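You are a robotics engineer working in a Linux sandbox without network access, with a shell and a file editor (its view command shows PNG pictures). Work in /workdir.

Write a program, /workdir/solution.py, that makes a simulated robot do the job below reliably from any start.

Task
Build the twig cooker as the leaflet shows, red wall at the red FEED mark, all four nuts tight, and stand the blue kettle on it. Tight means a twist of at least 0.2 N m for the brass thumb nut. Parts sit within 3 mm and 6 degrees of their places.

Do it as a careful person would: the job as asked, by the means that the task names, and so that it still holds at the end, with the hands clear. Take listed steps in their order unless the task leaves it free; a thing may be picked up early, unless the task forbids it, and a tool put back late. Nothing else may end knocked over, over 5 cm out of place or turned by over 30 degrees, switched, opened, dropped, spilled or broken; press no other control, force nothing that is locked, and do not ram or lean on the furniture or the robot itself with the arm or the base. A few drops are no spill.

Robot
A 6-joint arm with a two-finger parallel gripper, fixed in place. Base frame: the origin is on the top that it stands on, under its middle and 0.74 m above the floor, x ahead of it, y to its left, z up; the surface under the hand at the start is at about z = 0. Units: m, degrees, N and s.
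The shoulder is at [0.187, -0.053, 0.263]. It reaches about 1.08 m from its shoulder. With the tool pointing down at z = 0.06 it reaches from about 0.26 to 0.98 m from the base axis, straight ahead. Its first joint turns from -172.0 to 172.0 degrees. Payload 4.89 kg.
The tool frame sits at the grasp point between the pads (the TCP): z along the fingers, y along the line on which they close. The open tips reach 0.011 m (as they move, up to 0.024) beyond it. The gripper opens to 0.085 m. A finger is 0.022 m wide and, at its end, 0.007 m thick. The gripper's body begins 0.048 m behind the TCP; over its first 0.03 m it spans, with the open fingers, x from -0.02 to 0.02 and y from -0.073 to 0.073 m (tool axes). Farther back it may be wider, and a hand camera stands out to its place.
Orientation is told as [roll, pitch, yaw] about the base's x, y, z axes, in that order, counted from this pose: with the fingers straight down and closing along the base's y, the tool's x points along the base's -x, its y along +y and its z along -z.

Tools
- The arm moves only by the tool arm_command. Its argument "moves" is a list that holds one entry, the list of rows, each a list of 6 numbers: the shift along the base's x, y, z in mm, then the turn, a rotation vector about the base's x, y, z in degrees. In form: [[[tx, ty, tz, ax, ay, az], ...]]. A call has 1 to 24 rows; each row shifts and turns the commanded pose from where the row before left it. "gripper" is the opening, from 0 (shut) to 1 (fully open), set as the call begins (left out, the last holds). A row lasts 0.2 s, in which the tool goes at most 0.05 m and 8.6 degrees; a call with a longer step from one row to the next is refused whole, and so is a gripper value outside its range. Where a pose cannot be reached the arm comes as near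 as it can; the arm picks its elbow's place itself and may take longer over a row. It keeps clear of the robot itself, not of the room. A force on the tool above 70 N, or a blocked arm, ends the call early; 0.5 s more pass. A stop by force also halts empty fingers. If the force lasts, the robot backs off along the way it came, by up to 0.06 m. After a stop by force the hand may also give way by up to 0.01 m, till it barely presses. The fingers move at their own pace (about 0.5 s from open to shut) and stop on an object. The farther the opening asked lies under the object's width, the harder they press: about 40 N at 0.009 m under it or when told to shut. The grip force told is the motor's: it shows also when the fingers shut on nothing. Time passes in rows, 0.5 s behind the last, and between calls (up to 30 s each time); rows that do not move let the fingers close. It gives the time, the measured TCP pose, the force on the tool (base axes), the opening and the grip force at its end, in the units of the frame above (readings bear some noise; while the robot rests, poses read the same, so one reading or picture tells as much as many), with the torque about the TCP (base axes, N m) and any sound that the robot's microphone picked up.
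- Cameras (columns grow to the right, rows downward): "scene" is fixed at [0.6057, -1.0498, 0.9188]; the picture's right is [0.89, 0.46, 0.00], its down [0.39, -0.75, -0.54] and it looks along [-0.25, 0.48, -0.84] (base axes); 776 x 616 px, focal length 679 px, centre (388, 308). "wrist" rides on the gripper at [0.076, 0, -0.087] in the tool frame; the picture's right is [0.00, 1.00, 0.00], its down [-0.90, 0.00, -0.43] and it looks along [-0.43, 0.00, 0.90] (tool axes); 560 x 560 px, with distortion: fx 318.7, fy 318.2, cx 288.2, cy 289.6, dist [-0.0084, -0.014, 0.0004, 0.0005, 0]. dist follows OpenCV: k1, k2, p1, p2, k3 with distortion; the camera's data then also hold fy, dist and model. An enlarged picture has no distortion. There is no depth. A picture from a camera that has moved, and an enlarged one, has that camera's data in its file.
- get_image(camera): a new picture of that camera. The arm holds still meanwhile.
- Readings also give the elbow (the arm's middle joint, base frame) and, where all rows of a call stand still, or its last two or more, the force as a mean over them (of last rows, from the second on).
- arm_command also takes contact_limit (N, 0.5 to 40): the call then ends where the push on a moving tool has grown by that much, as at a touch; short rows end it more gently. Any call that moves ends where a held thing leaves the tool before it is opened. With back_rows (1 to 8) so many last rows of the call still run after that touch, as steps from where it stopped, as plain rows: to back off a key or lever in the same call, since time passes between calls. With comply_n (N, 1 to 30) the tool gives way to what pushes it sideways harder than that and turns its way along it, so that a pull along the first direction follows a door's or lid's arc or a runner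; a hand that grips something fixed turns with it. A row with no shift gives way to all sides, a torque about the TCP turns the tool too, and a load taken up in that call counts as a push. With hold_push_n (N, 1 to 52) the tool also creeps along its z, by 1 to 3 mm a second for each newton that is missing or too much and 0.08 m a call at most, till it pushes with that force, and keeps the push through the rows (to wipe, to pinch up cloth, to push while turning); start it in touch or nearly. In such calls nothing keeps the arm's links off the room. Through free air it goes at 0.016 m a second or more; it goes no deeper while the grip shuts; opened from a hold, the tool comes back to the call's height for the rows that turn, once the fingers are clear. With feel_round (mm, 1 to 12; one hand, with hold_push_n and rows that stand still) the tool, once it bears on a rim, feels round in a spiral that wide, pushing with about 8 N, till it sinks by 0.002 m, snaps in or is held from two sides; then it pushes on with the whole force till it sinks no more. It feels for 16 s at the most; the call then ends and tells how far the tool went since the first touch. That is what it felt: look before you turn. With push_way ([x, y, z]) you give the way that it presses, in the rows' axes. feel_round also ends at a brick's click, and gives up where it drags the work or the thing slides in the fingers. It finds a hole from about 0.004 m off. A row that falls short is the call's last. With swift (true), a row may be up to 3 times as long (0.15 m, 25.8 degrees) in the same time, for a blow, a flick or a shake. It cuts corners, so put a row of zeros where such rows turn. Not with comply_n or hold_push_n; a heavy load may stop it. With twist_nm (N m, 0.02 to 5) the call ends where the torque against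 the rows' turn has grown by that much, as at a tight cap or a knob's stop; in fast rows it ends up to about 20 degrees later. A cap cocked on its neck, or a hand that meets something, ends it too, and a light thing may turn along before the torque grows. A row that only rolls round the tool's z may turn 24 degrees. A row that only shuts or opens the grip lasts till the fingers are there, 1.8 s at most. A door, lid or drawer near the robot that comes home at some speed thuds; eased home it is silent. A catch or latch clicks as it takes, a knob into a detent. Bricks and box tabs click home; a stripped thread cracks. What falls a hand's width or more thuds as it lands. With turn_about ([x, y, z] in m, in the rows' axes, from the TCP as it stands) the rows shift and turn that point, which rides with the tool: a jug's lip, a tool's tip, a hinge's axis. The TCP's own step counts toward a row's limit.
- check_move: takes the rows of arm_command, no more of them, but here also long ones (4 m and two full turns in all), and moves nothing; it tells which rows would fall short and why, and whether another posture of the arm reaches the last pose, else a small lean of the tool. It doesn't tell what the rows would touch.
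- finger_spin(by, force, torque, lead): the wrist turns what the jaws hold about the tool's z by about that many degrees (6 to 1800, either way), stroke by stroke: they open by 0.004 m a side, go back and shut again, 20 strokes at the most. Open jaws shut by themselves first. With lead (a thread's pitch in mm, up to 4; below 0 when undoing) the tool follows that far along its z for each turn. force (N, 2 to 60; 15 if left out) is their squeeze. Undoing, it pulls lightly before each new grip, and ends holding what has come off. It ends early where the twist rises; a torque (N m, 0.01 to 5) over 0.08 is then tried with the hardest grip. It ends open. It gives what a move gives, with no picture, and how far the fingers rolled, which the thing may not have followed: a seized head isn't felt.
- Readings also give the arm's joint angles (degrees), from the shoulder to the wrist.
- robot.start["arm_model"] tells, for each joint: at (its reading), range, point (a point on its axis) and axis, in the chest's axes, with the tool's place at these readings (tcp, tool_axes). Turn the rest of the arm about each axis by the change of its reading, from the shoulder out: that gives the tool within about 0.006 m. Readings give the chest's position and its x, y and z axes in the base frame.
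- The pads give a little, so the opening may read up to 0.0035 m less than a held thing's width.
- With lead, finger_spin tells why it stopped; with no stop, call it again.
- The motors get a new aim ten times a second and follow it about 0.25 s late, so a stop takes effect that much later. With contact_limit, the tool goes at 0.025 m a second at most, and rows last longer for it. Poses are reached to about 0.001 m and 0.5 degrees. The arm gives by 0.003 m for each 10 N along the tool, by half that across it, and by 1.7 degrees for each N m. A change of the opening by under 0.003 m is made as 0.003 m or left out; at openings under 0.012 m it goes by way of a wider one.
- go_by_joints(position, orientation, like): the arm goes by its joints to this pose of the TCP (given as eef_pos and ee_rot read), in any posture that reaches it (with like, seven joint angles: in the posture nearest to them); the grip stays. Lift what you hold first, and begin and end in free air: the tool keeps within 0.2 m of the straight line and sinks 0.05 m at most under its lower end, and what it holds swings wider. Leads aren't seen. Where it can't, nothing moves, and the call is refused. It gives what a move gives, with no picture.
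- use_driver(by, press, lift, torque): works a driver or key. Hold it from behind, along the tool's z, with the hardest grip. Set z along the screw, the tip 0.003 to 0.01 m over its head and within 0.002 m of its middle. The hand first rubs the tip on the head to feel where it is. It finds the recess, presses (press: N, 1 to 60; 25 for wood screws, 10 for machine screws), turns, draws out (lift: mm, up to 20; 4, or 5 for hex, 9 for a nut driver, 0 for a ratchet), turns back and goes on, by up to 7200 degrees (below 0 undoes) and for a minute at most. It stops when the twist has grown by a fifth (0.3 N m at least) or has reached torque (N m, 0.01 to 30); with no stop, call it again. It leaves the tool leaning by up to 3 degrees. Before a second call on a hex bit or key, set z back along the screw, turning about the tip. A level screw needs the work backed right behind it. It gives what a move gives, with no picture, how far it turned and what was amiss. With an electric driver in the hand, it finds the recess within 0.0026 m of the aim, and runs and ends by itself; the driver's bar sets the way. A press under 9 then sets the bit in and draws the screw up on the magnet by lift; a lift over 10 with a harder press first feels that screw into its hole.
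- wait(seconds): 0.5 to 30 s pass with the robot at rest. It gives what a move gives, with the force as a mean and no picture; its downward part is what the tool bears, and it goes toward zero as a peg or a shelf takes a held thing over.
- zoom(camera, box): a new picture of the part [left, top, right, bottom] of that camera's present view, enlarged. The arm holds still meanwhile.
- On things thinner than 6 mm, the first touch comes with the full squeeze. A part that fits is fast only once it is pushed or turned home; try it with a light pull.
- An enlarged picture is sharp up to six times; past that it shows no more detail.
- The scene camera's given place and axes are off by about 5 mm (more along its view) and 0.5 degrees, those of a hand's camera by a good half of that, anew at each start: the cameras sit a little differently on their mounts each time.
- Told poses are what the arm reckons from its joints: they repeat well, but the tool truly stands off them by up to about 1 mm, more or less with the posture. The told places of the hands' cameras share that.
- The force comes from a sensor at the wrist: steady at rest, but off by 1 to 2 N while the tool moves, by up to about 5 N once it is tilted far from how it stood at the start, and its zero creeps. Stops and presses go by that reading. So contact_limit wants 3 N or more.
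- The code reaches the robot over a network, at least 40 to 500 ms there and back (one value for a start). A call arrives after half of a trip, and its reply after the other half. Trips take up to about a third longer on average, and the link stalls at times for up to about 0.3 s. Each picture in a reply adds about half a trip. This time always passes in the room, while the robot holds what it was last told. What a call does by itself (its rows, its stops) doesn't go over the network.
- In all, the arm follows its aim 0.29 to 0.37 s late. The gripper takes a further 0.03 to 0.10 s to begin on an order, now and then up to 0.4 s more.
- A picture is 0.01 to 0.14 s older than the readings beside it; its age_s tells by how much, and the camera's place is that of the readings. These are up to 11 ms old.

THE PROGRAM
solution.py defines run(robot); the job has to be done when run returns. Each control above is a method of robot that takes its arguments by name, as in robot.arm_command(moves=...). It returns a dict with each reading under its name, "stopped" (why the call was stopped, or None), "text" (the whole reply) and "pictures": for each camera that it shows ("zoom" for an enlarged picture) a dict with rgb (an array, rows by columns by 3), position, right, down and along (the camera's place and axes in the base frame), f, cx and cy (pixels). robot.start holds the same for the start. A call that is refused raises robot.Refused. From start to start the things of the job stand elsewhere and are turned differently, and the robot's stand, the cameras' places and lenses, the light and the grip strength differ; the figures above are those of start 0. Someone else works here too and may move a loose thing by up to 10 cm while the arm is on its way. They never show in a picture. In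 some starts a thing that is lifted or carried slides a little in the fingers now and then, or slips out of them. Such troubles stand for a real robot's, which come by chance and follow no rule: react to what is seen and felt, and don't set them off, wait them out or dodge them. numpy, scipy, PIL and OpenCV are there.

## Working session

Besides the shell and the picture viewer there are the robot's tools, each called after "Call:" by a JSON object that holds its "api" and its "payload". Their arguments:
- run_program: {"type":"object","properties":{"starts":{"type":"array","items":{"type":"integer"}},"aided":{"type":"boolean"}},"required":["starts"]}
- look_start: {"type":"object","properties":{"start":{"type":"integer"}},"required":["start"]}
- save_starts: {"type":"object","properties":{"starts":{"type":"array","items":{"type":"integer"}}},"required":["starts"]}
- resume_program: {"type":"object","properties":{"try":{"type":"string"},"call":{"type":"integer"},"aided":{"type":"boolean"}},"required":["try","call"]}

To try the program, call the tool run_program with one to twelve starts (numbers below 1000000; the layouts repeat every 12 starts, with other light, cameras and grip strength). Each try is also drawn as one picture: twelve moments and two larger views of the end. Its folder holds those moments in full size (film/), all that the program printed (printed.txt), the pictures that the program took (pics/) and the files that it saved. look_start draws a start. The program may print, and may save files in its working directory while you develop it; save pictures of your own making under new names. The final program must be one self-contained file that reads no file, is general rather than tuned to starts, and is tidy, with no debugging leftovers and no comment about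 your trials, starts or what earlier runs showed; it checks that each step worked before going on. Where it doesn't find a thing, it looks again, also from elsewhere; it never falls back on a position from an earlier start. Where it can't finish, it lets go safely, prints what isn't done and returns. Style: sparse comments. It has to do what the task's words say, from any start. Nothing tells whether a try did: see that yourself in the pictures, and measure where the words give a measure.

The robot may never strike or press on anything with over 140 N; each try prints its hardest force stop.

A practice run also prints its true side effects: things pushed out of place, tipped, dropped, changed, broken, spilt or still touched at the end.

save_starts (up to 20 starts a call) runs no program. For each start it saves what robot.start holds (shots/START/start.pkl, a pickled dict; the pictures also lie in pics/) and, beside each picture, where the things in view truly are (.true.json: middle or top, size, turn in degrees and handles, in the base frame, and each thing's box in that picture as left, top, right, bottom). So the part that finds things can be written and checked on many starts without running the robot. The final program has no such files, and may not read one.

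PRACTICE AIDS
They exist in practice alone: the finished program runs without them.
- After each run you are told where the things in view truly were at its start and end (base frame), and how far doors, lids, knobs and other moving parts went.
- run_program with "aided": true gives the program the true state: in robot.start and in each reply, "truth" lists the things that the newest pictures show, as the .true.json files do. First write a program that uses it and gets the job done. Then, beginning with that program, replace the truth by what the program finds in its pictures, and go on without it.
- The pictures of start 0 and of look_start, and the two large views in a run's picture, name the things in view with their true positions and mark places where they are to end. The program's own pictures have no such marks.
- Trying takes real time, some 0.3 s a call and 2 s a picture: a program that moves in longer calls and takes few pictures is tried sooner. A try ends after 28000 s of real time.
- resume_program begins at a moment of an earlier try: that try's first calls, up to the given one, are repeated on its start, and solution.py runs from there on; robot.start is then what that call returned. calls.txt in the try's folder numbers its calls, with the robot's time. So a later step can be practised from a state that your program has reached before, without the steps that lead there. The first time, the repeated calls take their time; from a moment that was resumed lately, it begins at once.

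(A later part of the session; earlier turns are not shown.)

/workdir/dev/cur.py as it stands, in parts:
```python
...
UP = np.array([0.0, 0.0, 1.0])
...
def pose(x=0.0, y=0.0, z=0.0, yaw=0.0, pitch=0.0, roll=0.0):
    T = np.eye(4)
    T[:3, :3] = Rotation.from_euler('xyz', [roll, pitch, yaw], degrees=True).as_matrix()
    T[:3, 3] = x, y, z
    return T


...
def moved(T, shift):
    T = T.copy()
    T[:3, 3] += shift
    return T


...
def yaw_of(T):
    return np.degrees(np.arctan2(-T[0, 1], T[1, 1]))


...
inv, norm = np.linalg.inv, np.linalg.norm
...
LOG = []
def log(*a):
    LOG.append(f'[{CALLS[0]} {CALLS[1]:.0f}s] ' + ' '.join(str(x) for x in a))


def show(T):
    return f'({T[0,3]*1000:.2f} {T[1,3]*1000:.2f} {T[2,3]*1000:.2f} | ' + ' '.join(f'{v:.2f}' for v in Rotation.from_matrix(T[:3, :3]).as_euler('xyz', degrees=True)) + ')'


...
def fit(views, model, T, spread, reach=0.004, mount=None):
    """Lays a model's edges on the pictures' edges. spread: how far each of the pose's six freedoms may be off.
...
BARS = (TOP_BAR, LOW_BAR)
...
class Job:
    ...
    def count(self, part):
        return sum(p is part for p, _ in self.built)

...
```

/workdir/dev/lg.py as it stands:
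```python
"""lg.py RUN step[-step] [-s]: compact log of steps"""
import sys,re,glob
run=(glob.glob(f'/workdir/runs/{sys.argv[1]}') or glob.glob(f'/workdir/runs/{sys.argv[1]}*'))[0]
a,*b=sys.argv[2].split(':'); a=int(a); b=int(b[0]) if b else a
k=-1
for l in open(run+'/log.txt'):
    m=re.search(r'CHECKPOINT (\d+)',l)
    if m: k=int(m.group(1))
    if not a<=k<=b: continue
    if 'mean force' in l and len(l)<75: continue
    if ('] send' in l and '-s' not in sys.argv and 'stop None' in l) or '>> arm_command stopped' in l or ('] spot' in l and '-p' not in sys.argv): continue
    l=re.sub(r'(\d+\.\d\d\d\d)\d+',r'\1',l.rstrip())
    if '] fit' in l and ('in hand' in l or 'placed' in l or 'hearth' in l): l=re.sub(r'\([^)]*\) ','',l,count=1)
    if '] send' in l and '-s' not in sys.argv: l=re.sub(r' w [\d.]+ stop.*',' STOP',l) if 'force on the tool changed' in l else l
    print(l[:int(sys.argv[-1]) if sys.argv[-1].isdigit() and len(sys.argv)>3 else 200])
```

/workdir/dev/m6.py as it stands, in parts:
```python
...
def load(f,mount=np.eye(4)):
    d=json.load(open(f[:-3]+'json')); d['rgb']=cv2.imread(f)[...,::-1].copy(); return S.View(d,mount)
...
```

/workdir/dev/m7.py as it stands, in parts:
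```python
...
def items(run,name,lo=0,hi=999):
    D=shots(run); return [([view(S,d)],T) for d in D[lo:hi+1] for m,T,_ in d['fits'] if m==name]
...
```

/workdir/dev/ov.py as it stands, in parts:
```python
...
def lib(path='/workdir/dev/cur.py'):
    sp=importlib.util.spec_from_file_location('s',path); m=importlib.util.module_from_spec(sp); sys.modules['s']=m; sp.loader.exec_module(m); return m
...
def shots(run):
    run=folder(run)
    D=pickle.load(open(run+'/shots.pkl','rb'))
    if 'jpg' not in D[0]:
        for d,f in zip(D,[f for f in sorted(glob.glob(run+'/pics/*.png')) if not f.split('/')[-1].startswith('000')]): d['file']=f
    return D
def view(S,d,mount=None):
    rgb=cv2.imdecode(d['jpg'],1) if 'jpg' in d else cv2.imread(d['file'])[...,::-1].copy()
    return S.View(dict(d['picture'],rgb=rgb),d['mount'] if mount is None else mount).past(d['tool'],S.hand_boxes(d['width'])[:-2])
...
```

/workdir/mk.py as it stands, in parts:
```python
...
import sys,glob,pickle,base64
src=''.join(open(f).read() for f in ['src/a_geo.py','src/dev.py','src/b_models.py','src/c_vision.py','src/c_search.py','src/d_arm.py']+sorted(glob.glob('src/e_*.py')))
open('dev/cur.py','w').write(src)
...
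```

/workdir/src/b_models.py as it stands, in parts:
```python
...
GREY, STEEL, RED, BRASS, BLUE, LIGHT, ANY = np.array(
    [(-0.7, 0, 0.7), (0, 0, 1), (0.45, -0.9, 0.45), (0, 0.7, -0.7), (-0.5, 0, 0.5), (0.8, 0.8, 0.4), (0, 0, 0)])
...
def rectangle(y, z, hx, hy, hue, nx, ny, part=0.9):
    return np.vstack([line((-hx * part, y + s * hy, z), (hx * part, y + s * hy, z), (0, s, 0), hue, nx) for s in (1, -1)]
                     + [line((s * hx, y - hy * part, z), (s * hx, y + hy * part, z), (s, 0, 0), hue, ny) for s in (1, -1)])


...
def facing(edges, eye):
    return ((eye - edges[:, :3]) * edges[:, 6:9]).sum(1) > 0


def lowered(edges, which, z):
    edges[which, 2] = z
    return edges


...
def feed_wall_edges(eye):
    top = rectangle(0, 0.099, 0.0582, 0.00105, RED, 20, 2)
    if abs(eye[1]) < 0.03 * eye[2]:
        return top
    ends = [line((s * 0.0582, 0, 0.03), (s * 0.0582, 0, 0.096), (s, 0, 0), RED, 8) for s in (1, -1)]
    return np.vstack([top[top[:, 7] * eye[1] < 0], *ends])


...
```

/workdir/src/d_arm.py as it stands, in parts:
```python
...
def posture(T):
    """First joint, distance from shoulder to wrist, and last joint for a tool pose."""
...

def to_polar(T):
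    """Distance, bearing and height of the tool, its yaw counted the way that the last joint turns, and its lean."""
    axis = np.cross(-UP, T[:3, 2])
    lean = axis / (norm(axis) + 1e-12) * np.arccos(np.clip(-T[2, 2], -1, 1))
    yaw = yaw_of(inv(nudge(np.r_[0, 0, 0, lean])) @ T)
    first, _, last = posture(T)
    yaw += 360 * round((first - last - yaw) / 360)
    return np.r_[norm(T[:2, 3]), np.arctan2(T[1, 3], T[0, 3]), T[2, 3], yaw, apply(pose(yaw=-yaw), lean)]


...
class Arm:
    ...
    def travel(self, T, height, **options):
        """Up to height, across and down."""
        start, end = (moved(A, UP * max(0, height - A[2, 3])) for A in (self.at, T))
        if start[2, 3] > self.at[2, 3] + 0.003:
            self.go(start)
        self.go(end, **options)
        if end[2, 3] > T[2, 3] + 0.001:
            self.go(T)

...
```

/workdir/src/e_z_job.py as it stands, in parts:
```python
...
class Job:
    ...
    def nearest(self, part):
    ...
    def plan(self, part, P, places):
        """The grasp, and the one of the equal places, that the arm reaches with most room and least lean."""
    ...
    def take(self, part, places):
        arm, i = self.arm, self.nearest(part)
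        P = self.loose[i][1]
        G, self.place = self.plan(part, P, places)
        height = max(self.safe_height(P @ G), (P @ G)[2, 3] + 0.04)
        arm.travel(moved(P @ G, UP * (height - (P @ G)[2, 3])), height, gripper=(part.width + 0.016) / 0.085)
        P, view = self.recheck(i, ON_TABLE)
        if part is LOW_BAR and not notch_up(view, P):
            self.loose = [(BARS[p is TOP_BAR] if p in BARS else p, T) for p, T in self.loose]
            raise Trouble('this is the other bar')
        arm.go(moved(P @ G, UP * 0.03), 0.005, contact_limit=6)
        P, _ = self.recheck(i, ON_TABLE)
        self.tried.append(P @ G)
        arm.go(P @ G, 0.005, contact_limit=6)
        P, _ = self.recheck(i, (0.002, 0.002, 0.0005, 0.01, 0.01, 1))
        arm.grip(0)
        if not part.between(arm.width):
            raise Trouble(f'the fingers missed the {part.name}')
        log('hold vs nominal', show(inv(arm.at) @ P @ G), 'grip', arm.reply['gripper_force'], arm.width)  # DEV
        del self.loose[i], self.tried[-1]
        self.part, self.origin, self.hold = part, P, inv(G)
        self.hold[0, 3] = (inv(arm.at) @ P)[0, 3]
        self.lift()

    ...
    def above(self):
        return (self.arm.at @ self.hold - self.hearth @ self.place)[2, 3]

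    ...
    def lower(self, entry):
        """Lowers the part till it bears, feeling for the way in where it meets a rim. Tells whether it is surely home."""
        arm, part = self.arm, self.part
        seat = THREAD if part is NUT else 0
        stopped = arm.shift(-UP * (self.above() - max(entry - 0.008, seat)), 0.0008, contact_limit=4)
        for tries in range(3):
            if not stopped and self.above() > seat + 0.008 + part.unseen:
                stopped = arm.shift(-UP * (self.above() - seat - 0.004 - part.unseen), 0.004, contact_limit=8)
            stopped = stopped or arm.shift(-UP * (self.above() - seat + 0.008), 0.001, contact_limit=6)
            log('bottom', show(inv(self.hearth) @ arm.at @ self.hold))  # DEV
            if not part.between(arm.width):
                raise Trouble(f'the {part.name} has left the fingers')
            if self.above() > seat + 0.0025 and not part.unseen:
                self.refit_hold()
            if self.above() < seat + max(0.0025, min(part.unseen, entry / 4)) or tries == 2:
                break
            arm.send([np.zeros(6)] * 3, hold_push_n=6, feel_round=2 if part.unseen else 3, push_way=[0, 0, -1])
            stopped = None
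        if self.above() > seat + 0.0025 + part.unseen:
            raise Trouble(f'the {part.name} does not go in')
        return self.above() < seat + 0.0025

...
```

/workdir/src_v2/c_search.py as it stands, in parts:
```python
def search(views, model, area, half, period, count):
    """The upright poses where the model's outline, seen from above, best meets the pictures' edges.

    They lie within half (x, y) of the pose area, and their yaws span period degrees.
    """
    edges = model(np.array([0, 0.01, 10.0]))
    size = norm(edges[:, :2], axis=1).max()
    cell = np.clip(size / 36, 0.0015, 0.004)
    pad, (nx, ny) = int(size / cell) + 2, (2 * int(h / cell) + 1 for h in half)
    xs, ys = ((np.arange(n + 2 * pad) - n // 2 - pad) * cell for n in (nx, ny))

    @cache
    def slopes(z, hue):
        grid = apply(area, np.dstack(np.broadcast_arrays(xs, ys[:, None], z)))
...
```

View /workdir/v/a.png

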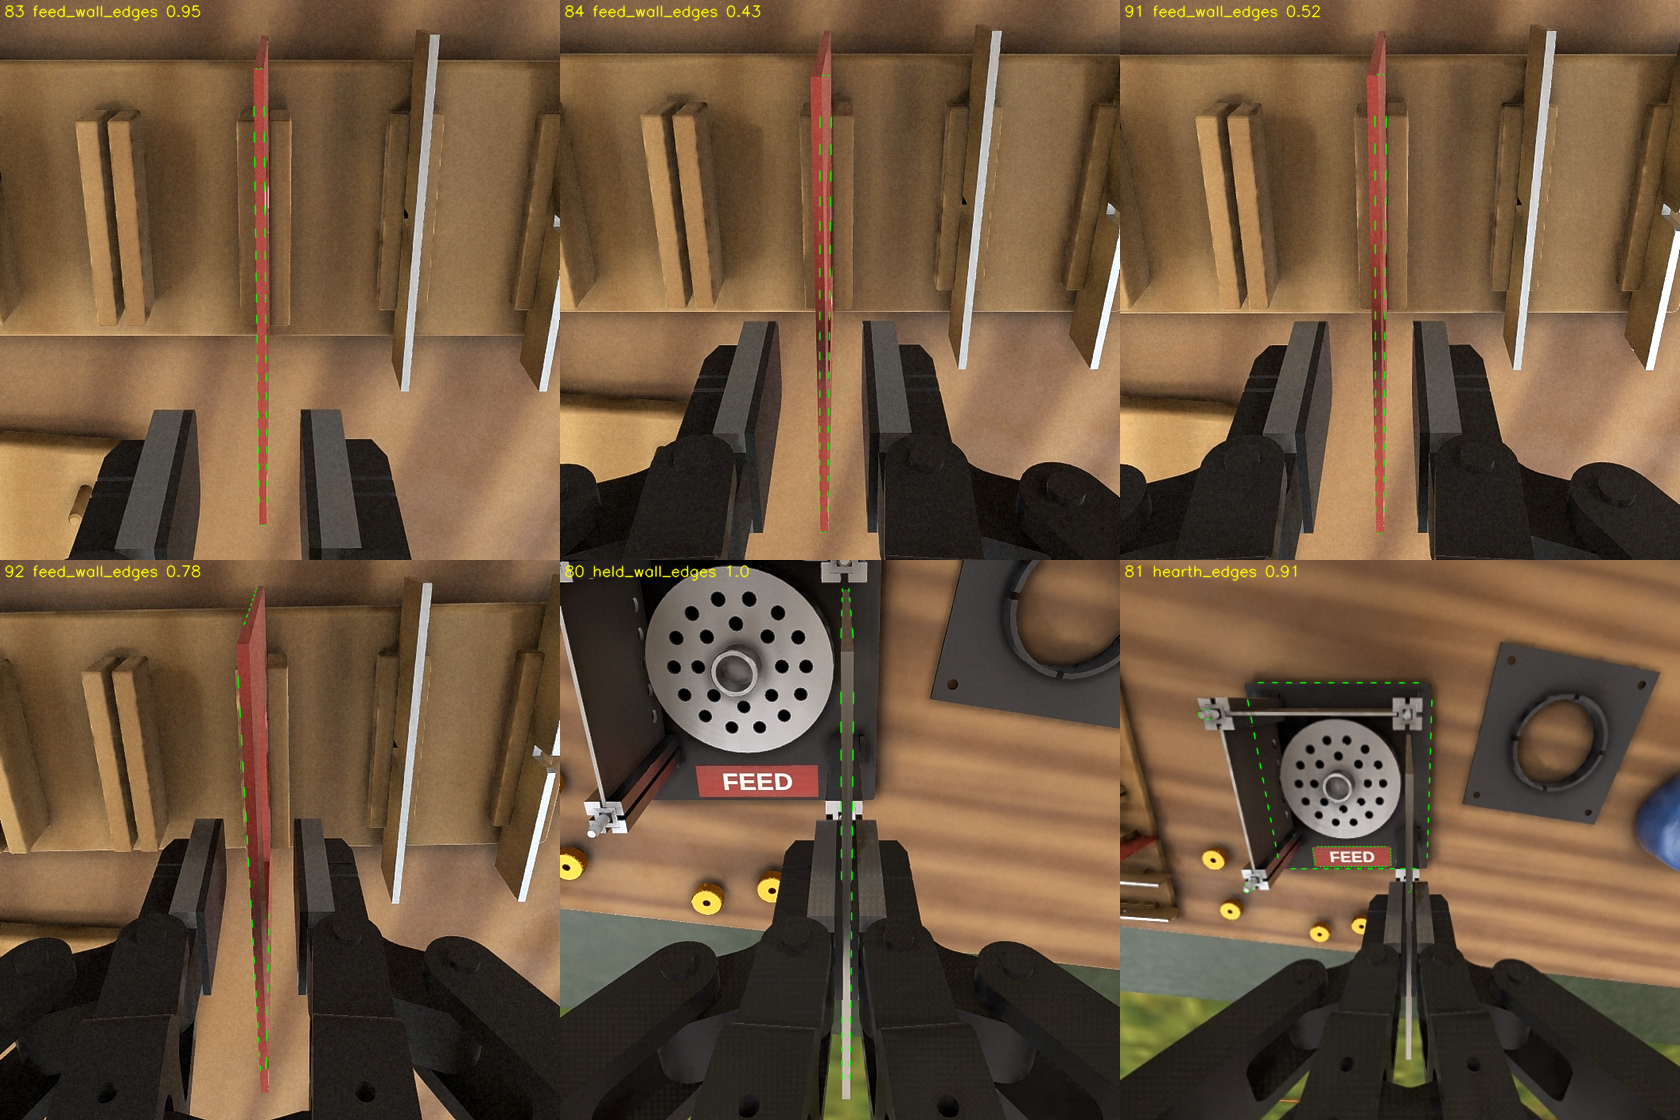

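```bash
cd /workdir && python dev/lg.py 015_start39 15 | grep -v "plan\|CHECK\|notch\|lined" | cut -c1-175 | tail -n 19; python - <<'E'
def sub(f,a,b):
    s=open(f).read(); assert s.count(a)==1,(f,a,s.count(a)); open(f,'w').write(s.replace(a,b))
sub('/workdir/src/b_models.py','''    top = rectangle(0, 0.099, 0.0582, 0.00105, RED, 20, 2)
    if abs(eye[1]) < 0.03 * eye[2]:
        return top
''','''    top = rectangle(0, 0.099, 0.0582, 0.00105, RED, 20, 3, 0.8)
    if abs(eye[1]) < 0.1 * eye[2]:
        return lowered(top, facing(top, eye), 0)
''')
sub('/workdir/src/c_search.py','np.array([0, 0.01, 10.0])','np.array([0, 0.001, 10.0])')
E
python mk.py; cat > dev/t8.py <<'E'
import sys,time,re; sys.path.insert(0,'/workdir/dev')
from ov import *
S=lib()
for run in sorted(glob.glob('/workdir/runs/01[25]_start*')):
    L=[l for l in open(run+'/log.txt') if 'fit feed_wall_edges' in l]
    if not L: continue
    D=shots(run.split('/')[-1]); out=''; P=None
    for l in L:
        k=int(re.search(r'shot (\d+)',l).group(1)); d=D[k]; T,sh=[(T,s) for m,T,s in d['fits'] if m=='feed_wall_edges'][0]
        v=view(S,d)
        if P is None: P=T; ref=T
        if 'placed' in l: P=ref=T
        P,share=S.fit([v],S.feed_wall_edges,P,S.ON_TABLE,0.0065)
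        o=S.inv(ref)@P; q=S.inv(ref)@T
        out+=f' | {sh:.2f}>{share:.2f} x{q[0,3]*1e3:+.1f}>{o[0,3]*1e3:+.1f} y{o[1,3]*1e3:+.1f} a{S.yaw_of(o):+.1f}'
    print(run[-2:],out)
E
python dev/t8.py
```

```text
[513 1254s] fit bar_edges (479.97 -150.75 11.42 | -0.00 0.00 36.90) 0.95 shot 163  TRUE [ 0.   0.8 -1.4] tilt 0
[515 1261s] fit bar_edges (480.06 -150.95 11.45 | -0.00 0.00 36.84) 0.93 shot 164  TRUE [-0.1  1.  -1.4] tilt 0
[517 1264s] fit bar_edges (480.20 -150.86 11.30 | -0.00 0.00 36.86) 0.91 shot 165  TRUE [-0.2  0.9 -1.3] tilt 0
[518 1267s] hold vs nominal (-0.03 0.03 0.90 | -0.00 -0.10 0.24) grip 33.6 0.0029
[520 1270s] fit held_bar_edges 1.0 shot 166 in hand (-0.02 -0.20 5.84 | -0.05 -0.00 -0.10) TRUE [-0.8  0.7 -1.8] tilt 0
[523 1276s] fit held_bar_edges 1.0 shot 167 in hand (-0.01 -0.66 5.76 | 0.02 0.00 -0.08) TRUE [-0.9  0.7 -2.7] tilt 0
[524 1276s] fit closed_edges 0.84 shot 168 hearth (0.03 -0.02 -0.00 | -0.00 0.00 -0.24)
[529 1286s] fit held_bar_edges 1.0 shot 169 in hand (-0.00 0.30 2.60 | 0.02 0.00 0.04) TRUE [-1.   0.9 -2.7] tilt 0
[531 1296s] send 9 {'contact_limit': 4} [0.545  0.1052 0.1613] F [-0.8 -0.1  0.9] M [-0.04, -0.11, 0.02] STOP
[531 1296s] bottom (-0.57 0.24 125.31 | -0.00 0.00 0.14)
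[532 1311s]    >> arm_command mean force: [-1.62, -0.24, 5.97] | the tool went since the first touch: [-0.0008, 0.0006, -0.0002] | stopped in row 3: it sank and bears again, o
[532 1311s] send 3 {'hold_push_n': 6, 'feel_round': 2, 'push_way': [0, 0, -1]} [0.5444 0.1058 0.1611] F [ 0.7 -1.2  1.3] M [0.06, -0.11, 0.06] w 0.0032 stop stopped in row 3: 
[533 1312s] send 11 {'contact_limit': 6} [0.5447 0.1056 0.161 ] F [ 0. -1.  1.] M [0.1, -0.06, 0.01] STOP
[533 1312s] bottom (-0.31 0.10 125.03 | -1.00 -0.29 -0.56)
[534 1330s]    >> arm_command mean force: [-1.1, -0.93, 5.72] | the tool went since the first touch: [0.0018, 0.001, -0.0002]
[535 1332s] send 11 {'contact_limit': 6} [0.5468 0.1063 0.1608] F [-4.2  1.2  1.6] M [0.1, -0.07, 0.13] STOP
[535 1332s] bottom (2.02 -0.95 124.83 | -1.00 -0.89 -0.66)
[538 1336s] fit bar_edges 1.0 shot 170 placed (2.05 -0.18 0.14 | 0.00 0.14 -0.40) TRUE [-0.6  0.5  0.4] tilt 0
24  | 1.00>1.00 x-0.0>-0.3 y+0.0 a-0.0 | 1.00>1.00 x-0.1>-0.6 y+0.1 a+0.0 | 1.00>1.00 x+0.1>-0.4 y+0.2 a+0.0 | 0.89>0.89 x+0.0>-0.1 y+0.1 a+0.0
25  | 1.00>1.00 x+0.0>-0.2 y-0.1 a+0.1 | 0.98>1.00 x-0.3>-0.7 y-0.1 a-0.0 | 0.91>0.93 x-0.2>-0.7 y-0.1 a+0.0 | 1.00>0.93 x-0.0>+0.0 y+0.0 a-0.0
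27  | 1.00>0.98 x-0.0>+0.5 y+0.1 a-0.1 | 1.00>1.00 x-0.2>+0.2 y-0.3 a-0.1 | 1.00>1.00 x+0.0>+0.3 y-0.3 a-0.0 | 1.00>0.93 x-0.0>+0.1 y+0.0 a-0.0
28  | 1.00>1.00 x+0.0>-0.3 y+0.0 a+0.0 | 0.89>0.98 x-0.2>-0.4 y-0.2 a+0.1 | 0.91>1.00 x-0.4>-0.5 y-0.3 a-0.0 | 1.00>0.93 x+0.0>+0.0 y-0.0 a+0.0
29  | 1.00>1.00 x-0.0>+0.3 y-0.1 a-0.1 | 0.93>0.76 x-0.0>+0.4 y+0.0 a-0.0 | 0.75>0.96 x-0.1>+0.5 y+0.1 a-0.3 | 1.00>0.93 x+0.0>+0.2 y-0.1 a+0.1
30  | 1.00>0.96 x+0.0>-0.2 y+0.0 a-0.0 | 1.00>1.00 x-0.1>-0.4 y+0.1 a-0.0 | 1.00>1.00 x-0.1>-0.5 y-0.1 a-0.0 | 1.00>0.93 x+0.0>+0.0 y+0.0 a+0.0
31  | 1.00>1.00 x+0.0>-0.4 y+0.0 a+0.0 | 0.80>1.00 x-0.1>-0.6 y+0.1 a-0.0 | 1.00>0.98 x-0.3>-0.4 y-0.0 a-0.1 | 0.82>0.91 x+0.0>+0.1 y+0.0 a-0.1
32  | 1.00>1.00 x+0.0>-0.4 y-0.1 a+0.2 | 0.82>0.98 x+0.2>-0.5 y+0.1 a+0.1 | 0.86>1.00 x+0.2>-0.9 y-0.0 a+0.1 | 0.84>0.78 x+0.0>+0.1 y-0.0 a-0.0
33  | 0.95>0.91 x+0.0>-0.2 y-0.0 a+0.1 | 0.91>0.98 x-0.2>-0.8 y-0.0 a-0.0 | 1.00>1.00 x-0.1>-0.4 y+0.0 a+0.0 | 0.98>0.78 x+0.0>-0.1 y-0.1 a+0.0
34  | 1.00>1.00 x+0.0>-0.4 y-0.0 a+0.0 | 1.00>1.00 x-0.1>-0.6 y+0.1 a+0.0 | 1.00>0.98 x+0.1>-0.5 y+0.1 a+0.1 | 0.75>0.93 x+0.0>+0.0 y-0.0 a+0.1
35  | 0.91>0.80 x+0.0>-0.2 y-0.1 a+0.0 | 1.00>1.00 x-0.1>-0.4 y+0.0 a+0.1 | 0.91>0.78 x+0.0>-0.4 y+0.1 a-0.0 | 1.00>0.93 x+0.0>+0.1 y+0.0 a+0.0
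24  | 1.00>1.00 x-0.0>-0.4 y+0.0 a+0.0 | 1.00>1.00 x+0.1>-0.4 y-0.0 a+0.1 | 1.00>1.00 x-0.2>-0.8 y-0.0 a+0.0 | 0.77>0.93 x-0.0>+0.0 y+0.0 a+0.1
26  | 1.00>1.00 x+0.0>+0.4 y+0.0 a-0.0 | 0.93>0.96 x+0.1>+0.3 y-0.1 a-0.0 | 1.00>0.98 x+0.2>+0.5 y+0.2 a-0.0 | 1.00>0.93 x+0.0>-0.1 y-0.0 a-0.0
29  | 1.00>0.63 x-0.0>+0.3 y-0.4 a+0.4 | 0.84>0.93 x-0.2>+0.2 y-0.0 a-0.1 | 0.82>0.93 x-0.1>+0.5 y+0.1 a-0.1 | 1.00>0.91 x-0.0>+1.9 y-0.1 a-0.0
30  | 1.00>1.00 x+0.0>-0.4 y+0.0 a+0.0 | 1.00>1.00 x-0.2>-0.9 y-0.0 a+0.1 | 1.00>1.00 x+0.0>-0.5 y+0.0 a-0.0 | 1.00>0.93 x+0.0>-0.1 y-0.0 a-0.0
31  | 1.00>1.00 x-0.0>-0.3 y+0.2 a+0.1 | 1.00>0.98 x-0.4>-0.8 y+0.2 a-0.0 | 1.00>0.98 x-0.4>-1.0 y+0.1 a-0.1 | 0.80>0.83 x+0.0>-0.1 y+0.0 a-0.0
36  | 1.00>1.00 x-0.0>-0.3 y-0.1 a-0.0 | 0.86>1.00 x+0.3>-0.2 y-0.0 a-0.1 | 0.83>1.00 x+0.3>-0.3 y+0.1 a-0.1 | 1.00>0.93 x+0.0>-1.2 y+0.0 a-0.0
37  | 0.89>0.89 x+0.0>-0.2 y-0.1 a+0.0 | 0.95>0.87 x-0.1>-0.4 y-0.4 a-0.2 | 1.00>1.00 x-0.4>-0.9 y-0.1 a+0.0 | 1.00>0.93 x-0.0>+0.1 y+0.0 a-0.0
39  | 1.00>1.00 x+0.0>+0.3 y-0.0 a-0.1 | 1.00>1.00 x+0.1>+0.4 y-0.1 a-0.1 | 1.00>1.00 x+0.1>+0.4 y-0.1 a-0.1 | 1.00>0.93 x+0.0>+0.7 y-0.2 a+0.1
40  | 1.00>1.00 x-0.0>-0.2 y-0.0 a+0.0 | 0.76>1.00 x-0.2>-0.7 y-0.3 a-0.0 | 0.81>0.98 x-0.2>-1.1 y-0.4 a-0.1 | 0.83>0.93 x+0.0>-0.9 y-0.0 a+0.0
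44  | 0.86>0.89 x-0.0>-0.4 y-0.0 a-0.0 | 1.00>1.00 x+0.1>-0.3 y-0.1 a-0.0 | 0.80>0.98 x+0.3>-0.1 y+0.1 a-0.0 | 1.00>0.93 x-0.0>+0.1 y-0.1 a+0.0
45  | 1.00>1.00 x+0.0>-0.4 y-0.1 a-0.1 | 1.00>1.00 x-0.2>-0.6 y-0.2 a+0.1 | 1.00>0.98 x-0.2>-0.6 y-0.0 a-0.0 | 1.00>0.93 x+0.0>+0.1 y-0.0 a+0.1
46  | 0.95>1.00 x-0.0>+0.0 y+0.0 a-0.1 | 0.43>0.83 x+0.1>-0.5 y+0.1 a-0.1 | 0.80>1.00 x+0.1>-0.2 y-0.1 a-0.0 | 0.52>1.00 x+0.1>-0.2 y+0.2 a-0.1 | 0.78>0.74 x+2.2>-0.2 y+0.0 a-0.1 | 1.00>0.87 x+0.0>-1.3 y+0.1 a-0.1
```

```bash
cd /workdir && python - <<'E'
def sub(f,a,b):
    s=open(f).read(); assert s.count(a)==1,(f,a,s.count(a)); open(f,'w').write(s.replace(a,b))
sub('src/b_models.py','''RED, 20, 3, 0.8)
    if abs(eye[1]) < 0.1 * eye[2]:
        return lowered(top, facing(top, eye), 0)
''','''RED, 20, 2)
    if abs(eye[1]) < 0.1 * eye[2]:
        return lowered(top, facing(top, eye) & (top[:, 7] != 0), 0)
''')
f='src/e_z_job.py'
sub(f,"        self.hold[0, 3] = (inv(arm.at) @ P)[0, 3]\n","        self.hold[[0, 2], 3] = (inv(arm.at) @ P)[[0, 2], 3]\n")
sub(f,"if self.above() < seat + max(0.0025, min(part.unseen, entry / 4)) or tries == 2:","if self.above() < seat + 0.0025 + (0.002 if part in BARS else part.unseen) or tries == 2:")
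f='src/d_arm.py'
sub(f,"start, end = (moved(A, UP * max(0, height - A[2, 3])) for A in (self.at, T))","start, end = raised(self.at, height), raised(T, height)")
sub(f,"def to_polar(T):",'''def raised(T, height):
    """T lifted to that height, or as near as the arm stretches."""
    lifted = (moved(T, UP * lift) for lift in np.arange(height - T[2, 3], 0, -0.005))
    return next((A for A in lifted if posture(A)[1] < 0.81), T)


def to_polar(T):''')
E
python mk.py; python dev/t8.py | cut -c1-190 | tail -n 12
cat > dev/t9.py <<'E'
# planner on mixed layouts
import sys,json,collections; sys.path.insert(0,'/workdir/dev')
from ov import *
S=lib(); S.log=lambda *a: LOG.append(a); LOG=[]
by={p.name:p for p in S.PARTS}
runs={}
for r in sorted(glob.glob('/workdir/runs/01[25]_start*')):
    st=pickle.load(open(r+'/states.pkl','rb'))
    k=0 if 0 in st and pickle.loads(st[0])['loose'] else 1
    if k in st:
        s=pickle.loads(st[k])
        if k==1: s['loose'].append(('post',[T for n,T in s['loose'] if n=='post'][0]@S.pose(0.0001)))
        runs.setdefault(int(r.split('start')[-1])%12,s)
def frame(s):
    c=lambda n: np.mean([T[:3,3] for m,T in s['loose'] if m in n],0)
    a,b=c(('post','vented wall','feed wall')),c(('grate','kettle','ash pan','top plate'))
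    d=b-a; return S.pose(*((a+b)/2)[:2],0,np.degrees(np.arctan2(d[1],d[0])))
F={k:frame(s) for k,s in runs.items()}
print({k:S.show(f) for k,f in F.items()})
rng=np.random.default_rng(int(sys.argv[1])); bad=collections.Counter(); n=0
class R: start=dict(ee_rot=[0,0,0],eef_pos=[.4,0,.3],wrist_force=[0,0,0],grip_width=.085)
for a in runs:
  for b in rng.choice(list(runs),int(sys.argv[2]),replace=False):
    M=F[a]@S.pose(*rng.uniform(-.015,.015,2),0,rng.uniform(-3,3))@S.inv(F[b]); job=S.Job(R); job.hearth=M@runs[b]['hearth']
    job.loose=[(by[m],M@T) for m,T in runs[b]['loose']]; n+=1
    for part,place,entry in S.STEPS:
        if not any(p is part for p,_ in job.loose): bad['missing '+part.name]+=1; continue
        i=job.nearest(part); P=job.loose[i][1]
        try:
            G,pl=job.plan(part,P,[S.pose(*place)@S.pose(yaw=t) for t in np.arange(0,360,max(part.period,30))]); l=LOG[-1]
            if l[-2]<0.002 or l[-1]<0.001: bad[f'tight {part.name} robot {a}']+=1; print(a,b,l[1:3],l[-2:],P[:2,3].round(2))
            del job.loose[i]
        except S.Trouble as e:
            bad[f'{e} robot {a}']+=1; pl=S.pose(*place); print(a,b,e,P[:2,3].round(3),round(S.yaw_of(P)))
        job.built.append((part,pl))
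print(n,bad)
E
time python dev/t9.py 1 4
```

```text
24  | 1.00>1.00 x-0.0>-0.1 y+0.0 a+0.0 | 1.00>1.00 x+0.1>+0.0 y-0.0 a+0.1 | 1.00>1.00 x-0.2>-0.3 y-0.1 a+0.0 | 0.77>0.93 x-0.0>-0.0 y+0.0 a+0.1
26  | 1.00>1.00 x+0.0>+0.2 y+0.0 a-0.0 | 0.93>0.98 x+0.1>+0.1 y-0.1 a-0.0 | 1.00>1.00 x+0.2>+0.2 y+0.2 a-0.0 | 1.00>1.00 x+0.0>-0.0 y-0.0 a-0.0
29  | 1.00>0.57 x-0.0>-0.0 y-0.2 a+0.0 | 0.84>0.95 x-0.2>-0.1 y-0.0 a-0.1 | 0.82>0.89 x-0.1>-0.0 y+0.1 a-0.1 | 1.00>0.91 x-0.0>+0.7 y-0.1 a-0.0
30  | 1.00>1.00 x+0.0>-0.1 y+0.0 a+0.0 | 1.00>1.00 x-0.2>-0.2 y-0.0 a+0.1 | 1.00>1.00 x+0.0>+0.0 y+0.0 a-0.0 | 1.00>1.00 x+0.0>+0.0 y-0.0 a+0.0
31  | 1.00>1.00 x-0.0>-0.1 y+0.2 a+0.0 | 1.00>1.00 x-0.4>-0.4 y+0.2 a+0.0 | 1.00>1.00 x-0.4>-0.3 y+0.1 a-0.0 | 0.80>0.82 x+0.0>+0.0 y+0.0 a-0.0
36  | 1.00>1.00 x-0.0>+0.0 y-0.1 a-0.0 | 0.86>1.00 x+0.3>+0.2 y-0.0 a-0.0 | 0.83>1.00 x+0.3>+0.3 y+0.1 a-0.1 | 1.00>1.00 x+0.0>-0.6 y-0.0 a+0.0
37  | 0.89>0.89 x+0.0>+0.0 y-0.1 a+0.0 | 0.95>0.75 x-0.1>-0.1 y-0.3 a+0.0 | 1.00>1.00 x-0.4>-0.5 y-0.1 a+0.0 | 1.00>1.00 x-0.0>+0.0 y+0.0 a-0.0
39  | 1.00>1.00 x+0.0>+0.1 y+0.0 a-0.1 | 1.00>1.00 x+0.1>+0.1 y-0.1 a-0.1 | 1.00>1.00 x+0.1>+0.2 y-0.1 a-0.1 | 1.00>0.98 x+0.0>+0.0 y-0.2 a-0.0
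40  | 1.00>1.00 x-0.0>+0.0 y+0.0 a+0.0 | 0.76>1.00 x-0.2>-0.2 y-0.3 a-0.0 | 0.81>1.00 x-0.2>-0.3 y-0.4 a-0.0 | 0.83>0.98 x+0.0>+0.0 y-0.0 a+0.0
44  | 0.86>0.89 x-0.0>-0.0 y-0.0 a+0.0 | 1.00>1.00 x+0.1>+0.0 y-0.1 a-0.0 | 0.80>1.00 x+0.3>+0.3 y+0.1 a-0.0 | 1.00>1.00 x-0.0>-0.0 y-0.1 a+0.0
45  | 1.00>1.00 x+0.0>-0.0 y-0.0 a-0.1 | 1.00>0.98 x-0.2>-0.2 y-0.2 a+0.1 | 1.00>1.00 x-0.2>-0.2 y-0.0 a-0.0 | 1.00>0.98 x+0.0>+0.0 y-0.0 a+0.1
46  | 0.95>1.00 x-0.0>+0.0 y+0.0 a-0.1 | 0.43>0.84 x+0.1>-0.1 y+0.1 a-0.1 | 0.80>1.00 x+0.1>+0.0 y-0.1 a-0.0 | 0.52>1.00 x+0.1>-0.0 y+0.2 a-0.1 | 0.78>0.70 x+2.2>+0.0 y+0.0 a-0.1 | 1.00>0.93
{0: '(329.29 -510.49 0.00 | 0.00 0.00 89.01)', 1: '(331.25 -522.86 0.00 | 0.00 0.00 87.61)', 3: '(557.79 113.17 0.00 | 0.00 0.00 44.44)', 4: '(302.58 -515.78 0.00 | 0.00 0.00 81.57)', 5: '(578.05 120.02 0.00 | 0.00 0.00 42.84)', 6: '(338.13 -524.25 0.00 | 0.00 0.00 89.21)', 7: '(353.30 -514.33 0.00 | 0.00 0.00 88.50)', 8: '(327.76 -519.03 0.00 | 0.00 0.00 90.38)', 9: '(290.59 -505.94 0.00 | 0.00 0.00 83.37)', 10: '(307.73 -513.19 0.00 | 0.00 0.00 85.54)', 11: '(330.33 -516.81 0.00 | 0.00 0.00 87.42)', 2: '(477.12 -371.61 0.00 | 0.00 0.00 3.08)'}
8 0 the post is out of reach [ 0.366 -0.959] 63
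48 Counter({'the post is out of reach robot 8': 1})
real	8m48.888s
user	7m45.009s
sys	0m56.465s
```

```bash
cd /workdir && ls -la src && wc -l src/*.py && cat mk.py && cat dev/main.py
```

```text
total 76
drwxr-xr-x  2 agent agent  4096 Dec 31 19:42 .
drwxr-xr-x 11 agent agent  4096 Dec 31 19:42 ..
-rw-r--r--  1 agent agent  2990 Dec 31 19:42 a_geo.py
-rw-r--r--  1 agent agent  6731 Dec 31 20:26 b_models.py
-rw-r--r--  1 agent agent  2674 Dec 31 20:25 c_search.py
-rw-r--r--  1 agent agent  5674 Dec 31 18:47 c_vision.py
-rw-r--r--  1 agent agent  7478 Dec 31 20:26 d_arm.py
-rw-r--r--  1 agent agent  2973 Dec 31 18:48 dev.py
-rw-r--r--  1 agent agent  4322 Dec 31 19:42 e_parts.py
-rw-r--r--  1 agent agent 20172 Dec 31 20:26 e_z_job.py
-rw-r--r--  1 agent agent   528 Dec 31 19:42 z_run.py
  101 src/a_geo.py
  172 src/b_models.py
   51 src/c_search.py
  102 src/c_vision.py
  160 src/d_arm.py
   73 src/dev.py
   70 src/e_parts.py
  387 src/e_z_job.py
   14 src/z_run.py
 1130 total
"""mk.py LAST [RUN K]: development build"""
import sys,glob,pickle,base64
src=''.join(open(f).read() for f in ['src/a_geo.py','src/dev.py','src/b_models.py','src/c_vision.py','src/c_search.py','src/d_arm.py']+sorted(glob.glob('src/e_*.py')))
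open('dev/cur.py','w').write(src)
if len(sys.argv)>1:
    res=None
    if len(sys.argv)>2:
        run=glob.glob(f'runs/{sys.argv[2]}*')[0]; k=int(sys.argv[3]); b=pickle.load(open(run+'/states.pkl','rb'))[k]
        res=(k,base64.b64encode(b).decode()); print(run,'call',pickle.loads(b)['call'])
    open('solution.py','w').write(src+f'RESUME, LAST = {res!r}, {sys.argv[1]}\n'+open('dev/main.py').read())
def run(robot):
    import traceback
    robot = Counted(robot)
    try:
        job = Job(robot)
        first = 0
        if RESUME:
            first, s = RESUME[0], pickle.loads(base64.b64decode(RESUME[1]))
            by = {p.name: p for p in PARTS}
            CALLS[0], job.arm.mount, job.hearth = s['call'], s['mount'], s['hearth']
            job.rack = s.get('rack')
            job.loose, job.built = ([(by[n], T) for n, T in s[k]] for k in ('loose', 'built'))
        else:
            job.arm.rise(0.38)
            job.persist(job.measure_hearth)
        HACK(job)
        for k in range(first, LAST):
            checkpoint(job, k)
            job.persist(job.install, *STEPS[k])
        checkpoint(job, LAST)
    except Exception:
        log(traceback.format_exc())
        print(traceback.format_exc()[-120:])
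    try:
        job.withdraw()
        job.arm.look()
        log('END', show(job.hearth), [(t['name'], t['centre'], t['yaw'], t['tilt']) for t in TRUTH])
    except Exception:
        log(traceback.format_exc())
    dump()


def HACK(job):
    pass
```

```bash
cd /workdir && cat src/a_geo.py src/b_models.py
```

```text
"""Builds the twig cooker as its leaflet shows and stands the kettle on it.

Poses are 4 x 4 matrices in the base frame. A part's frame lies at the middle of its underside.
"""
import copy
from dataclasses import dataclass
from functools import cache

import cv2
import numpy as np
from scipy.ndimage import gaussian_filter1d
from scipy.spatial.transform import Rotation

UP = np.array([0.0, 0.0, 1.0])


class Trouble(Exception):
    """A step did not work."""


def pose(x=0.0, y=0.0, z=0.0, yaw=0.0, pitch=0.0, roll=0.0):
    T = np.eye(4)
    T[:3, :3] = Rotation.from_euler('xyz', [roll, pitch, yaw], degrees=True).as_matrix()
    T[:3, 3] = x, y, z
    return T


def nudge(v):
    T = np.eye(4)
    T[:3, :3] = cv2.Rodrigues(np.array(v[3:6], float))[0]
    T[:3, 3] = v[:3]
    return T


def moved(T, shift):
    T = T.copy()
    T[:3, 3] += shift
    return T


def apply(T, points):
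    return np.asarray(points, float) @ T[:3, :3].T + T[:3, 3]


def turn_between(A, B):
    return Rotation.from_matrix(B[:3, :3] @ A[:3, :3].T).as_rotvec(degrees=True)


def yaw_of(T):
    return np.degrees(np.arctan2(-T[0, 1], T[1, 1]))


def tilt_of(T):
    return np.degrees(np.arccos(np.clip(T[2, 2], -1, 1)))


def apart(A, B):
    return norm(A[:2, 3] - B[:2, 3])


def block(hx, hy, z0, z1, x=0.0, y=0.0):
    return np.array([[(x - hx, y - hy, z0), (x + hx, y + hy, z1)]])


def hidden(points, eye, boxes):
    rays, behind = points - eye + 1e-9, np.zeros(points.shape[:-1], bool)
    for low, high in boxes:
        a, b = (low - eye) / rays, (high - eye) / rays
        behind |= np.minimum(a, b).max(-1) < np.minimum(np.maximum(a, b).min(-1), 1)
    return behind


def filled(boxes, pitch=0.012):
    """Points that fill the boxes."""
    grids = [np.meshgrid(*(np.linspace(a, b, int((b - a) / pitch) + 2) for a, b in zip(*box))) for box in boxes]
    return np.vstack([np.reshape(grid, (3, -1)).T for grid in grids])


inv, norm = np.linalg.inv, np.linalg.norm
DOWN = np.diag([-1.0, 1.0, -1.0, 1.0])
CAMERA = pose(0.076, 0, -0.087, pitch=-25.5) @ pose(yaw=90)


def hand_boxes(width):
    """Boxes in the tool frame that hold the fingers, the body and (last) the camera."""
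    tip, h = 0.024 - 0.013 * (max(width, 0) / 0.085) ** 2.5, width / 2
    finger = [((-0.012, h, tip - 0.04), (0.012, h + 0.014, tip)),
              ((-0.016, h + 0.004, tip - 0.07), (0.016, h + 0.022, tip - 0.03)),
              ((-0.02, h * 0.6 + 0.001, -0.09), (0.02, h * 0.5 + 0.04, tip - 0.052)),
              ((-0.02, 0, -0.09), (0.02, 0.073, -0.054))]
    other = [((a[0], -b[1], a[2]), (b[0], -a[1], b[2])) for a, b in finger]
    rest = [((-0.056, -0.038, -0.24), (0.038, 0.038, -0.075)), ((0.04, -0.013, -0.13), (0.1, 0.013, -0.083))]
    return np.array(finger + other + rest)


def clearance(tool, width, points):
    boxes, q = hand_boxes(width), apply(inv(tool), points)
    q = q[norm(q, axis=1) < 0.2, None]
    return np.maximum(boxes[:, 0] - q, q - boxes[:, 1]).max(2).min(initial=1.0)


# Outlines. A row is a piece of edge: middle, run, outward direction, and the colour mix that is
# greater inside than outside (all zero: any contrast). They depend on the eye's place in the part's frame.

GREY, STEEL, RED, BRASS, BLUE, LIGHT, ANY = np.array(
    [(-0.7, 0, 0.7), (0, 0, 1), (0.45, -0.9, 0.45), (0, 0.7, -0.7), (-0.5, 0, 0.5), (0.8, 0.8, 0.4), (0, 0, 0)])
ROD, ROD_TOP, FLOOR, POST_TOP, PLATE_TOP = 0.065, 0.129, 0.012, 0.112, 0.1145
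RODS = [(-ROD, ROD), (ROD, ROD), (ROD, -ROD), (-ROD, -ROD)]


def line(a, b, out, hue, n):
    a, b = np.array(a, float), np.array(b, float)
    return np.c_[a + np.outer((np.arange(n) + 0.5) / n, b - a), np.tile(np.r_[(b - a) / n, out, hue], (n, 1))]


def ring(x, y, z, r, hue, n):
    a = (np.arange(n) + 0.5) * 2 * np.pi / n
    out = np.c_[np.cos(a), np.sin(a), 0 * a]
    return np.c_[out * r + (x, y, z), np.cross(UP, out) * 2 * np.pi * r / n, out, np.tile(hue, (n, 1))]


def rectangle(y, z, hx, hy, hue, nx, ny, part=0.9):
    return np.vstack([line((-hx * part, y + s * hy, z), (hx * part, y + s * hy, z), (0, s, 0), hue, nx) for s in (1, -1)]
                     + [line((s * hx, y - hy * part, z), (s * hx, y + hy * part, z), (s, 0, 0), hue, ny) for s in (1, -1)])


def tube(a, b, r, hue, n, eye):
    a, b = np.array(a, float), np.array(b, float)
    out = np.cross(b - a, eye - a)
    out /= norm(out)
    return np.vstack([line(a + s * r * out, b + s * r * out, s * out, hue, n) for s in (1, -1)])


def facing(edges, eye):
    return ((eye - edges[:, :3]) * edges[:, 6:9]).sum(1) > 0


def lowered(edges, which, z):
    edges[which, 2] = z
    return edges


def turned(edges, T):
    return np.c_[apply(T, edges[:, :3]), edges[:, 3:6] @ T[:3, :3].T, edges[:, 6:9] @ T[:3, :3].T, edges[:, 9:]]


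def label_edges(eye):
    return rectangle(-0.0931, FLOOR, 0.0452, 0.01315, RED, 20, 6)


def base_edges(eye):
    base = rectangle(-0.011, 0.01, 0.0881, 0.0991, GREY, 12, 12)
    return np.vstack([label_edges(eye), lowered(base, facing(base, eye), 0.005)])


def rod_edges(eye):
    edges = []
    for x, y in RODS:
        top = ring(x, y, 0.1287, 0.0021, STEEL, 12)
        edges += [tube((x, y, 0.119), (x, y, 0.127), 0.003, STEEL, 4, eye), top[(eye - (x, y, 0)) @ top[:, 6:9].T < -0.03]]
    return np.vstack(edges)


def hearth_edges(eye):
    return np.vstack([base_edges(eye), rod_edges(eye)])


def post_edges(eye):
    side = np.vstack([line((0.01, s * 0.0026, 0.1), (0.01, s * 0.009, 0.1), (1, 0, 0), STEEL, 2) for s in (1, -1)]
                     + [line((0.00325, -0.0025, 0.1), (0.00325, 0.0025, 0.1), (1, 0, 0), -STEEL, 2)])
    return np.vstack([turned(side, pose(yaw=a)) for a in (0, 90, 180, 270)])


def held_post_edges(eye):
    face = [line((0.01, y, 0.002), (0.01, y, 0.098), (0, np.sign(y), 0), ANY, n)
            for y, n in ((-0.01, 16), (0.01, 16), (-0.0016, 8), (0.0016, 8))]
    face += [line((0.01, s * 0.0024, z), (0.01, s * 0.0092, z), (0, 0, 1), ANY, 4) for s in (1, -1) for z in (0, 0.1)]
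    face = turned(np.vstack(face), pose(yaw=90 * round(np.arctan2(eye[1], eye[0]) * 2 / np.pi)))
    return np.vstack([face, post_edges(eye)]) if eye[2] > 0.135 else face


def pan_edges(eye):
    rim = ring(0, 0, 0.024, 0.0577, GREY, 48)
    return lowered(rim, facing(rim, eye), 0)


def pan_rim_edges(eye):
    return np.vstack([ring(0, 0, 0.024, 0.0577, ANY, 32), ring(0, 0, 0.024, 0.0547, -LIGHT, 40)])


def grate_edges(eye):
    holes = [ring(r * np.cos(a), r * np.sin(a), 0.009, 0.0042, -STEEL, 4)
             for n, r in ((14, 0.041), (8, 0.026)) for a in np.arange(n) * 2 * np.pi / n]
    return np.vstack([ring(0, 0, 0.009, 0.058, STEEL, 48)] + holes)


def sheet_edges(eye, hx, hy, top):
    """A sheet seen edge-on."""
    edges, end = [line((-hx * 0.9, s * hy, top), (hx * 0.9, s * hy, top), (0, s, 0), ANY, 20) for s in (1, -1)], np.sign(eye[0]) * hx
    if abs(eye[0]) > hx + 0.004:
        edges += [line((end, s * hy, 0), (end, s * hy, top), (0, s, 0), ANY, int(top / 0.02)) for s in (1, -1)]
    return np.vstack(edges)


def held_wall_edges(eye):
    return sheet_edges(eye, 0.0582, 0.00105, 0.099)


def held_bar_edges(eye):
    return sheet_edges(eye, 0.06, 0.0015, 0.024)


def wall_edges(eye):
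    return rectangle(0, 0.099, 0.0582, 0.00105, STEEL, 20, 2)


def feed_wall_edges(eye):
    top = rectangle(0, 0.099, 0.0582, 0.00105, RED, 20, 2)
    if abs(eye[1]) < 0.1 * eye[2]:
        return lowered(top, facing(top, eye) & (top[:, 7] != 0), 0)
    ends = [line((s * 0.0582, 0, 0.03), (s * 0.0582, 0, 0.096), (s, 0, 0), RED, 8) for s in (1, -1)]
    return np.vstack([top[top[:, 7] * eye[1] < 0], *ends])


def plate_edges(eye):
    rim, flue = rectangle(0, 0.0022, 0.0781, 0.0781, GREY, 14, 14), ring(0, 0, 0, 0.0417, -GREY, 36)
    return np.vstack([lowered(rim, facing(rim, eye), 0), lowered(flue, facing(flue, eye), 0.019)])


def near_plate_edges(eye):
    rim, flue = rectangle(0, 0.0025, 0.078, 0.078, GREY, 14, 14), ring(0, 0, 0.0186, 0.04196, -LIGHT, 32)
    flue[facing(flue, eye), 9:] = ANY
    return np.vstack([lowered(rim, facing(rim, eye), 0), flue, ring(0, 0, 0.0186, 0.04585, LIGHT, 32)]
                     + [ring(x, y, 0.0025, 0.00376, ANY, 6) for x, y in RODS])


def closed_edges(eye):
    """The cooker with its top plate on, in the hearth's frame."""
    return turned(near_plate_edges(eye - UP * POST_TOP)[:-24], pose(z=POST_TOP))


def nut_edges(eye):
    rim = ring(0, 0, 0.018, 0.01196, BRASS, 24)
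    return np.vstack([rim[(rim[:, 6:9] @ eye < 0.06 * eye[2])], ring(0, 0, 0.018, 0.00333, -BRASS, 12)])


def screwed_edges(eye):
    """The cooker with its nuts on, in the hearth's frame."""
    return np.vstack([turned(nut_edges(eye - (x, y, PLATE_TOP)), pose(x, y, PLATE_TOP)) for x, y in RODS])


def bar_edges(eye):
    return rectangle(0, 0.024, 0.06, 0.0015, STEEL, 20, 2)


def notch_up(view, T):
    """Whether a bar's upper edge has a gap in its middle."""
    x = np.linspace(-0.009, 0.009, 37)
    shade = view.sample(view.project(apply(T, np.c_[x, 0 * x, 0 * x + 0.024]))[None])[0].sum(1)
    even = np.linspace(shade[:5].mean(), shade[-5:].mean(), len(x))
    log('notch', (shade / even)[::2].round(1))  # DEV
    return bool(np.sort(abs(shade / even - 1))[-4] > 0.25)


def kettle_edges(eye):
    body = ring(0, 0, 0.043, 0.0525, BLUE, 40)
    body[facing(body, eye), 9:] = ANY
    body = np.vstack([lowered(body, facing(body, eye), 0), ring(0, 0, 0.0643, 0.031, ANY, 20 if norm(eye) < 0.35 else 1)])
    return np.vstack([body[~hidden(body[:, :3], eye, block(0.04, 0.008, 0.105, 0.119))],
                      tube((-0.021, 0, 0.112), (0.021, 0, 0.112), 0.0069, -STEEL, 8, eye),
                      tube((0.057, 0, 0.041), (0.067, 0, 0.055), 0.0055, BLUE, 4, eye)])
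```

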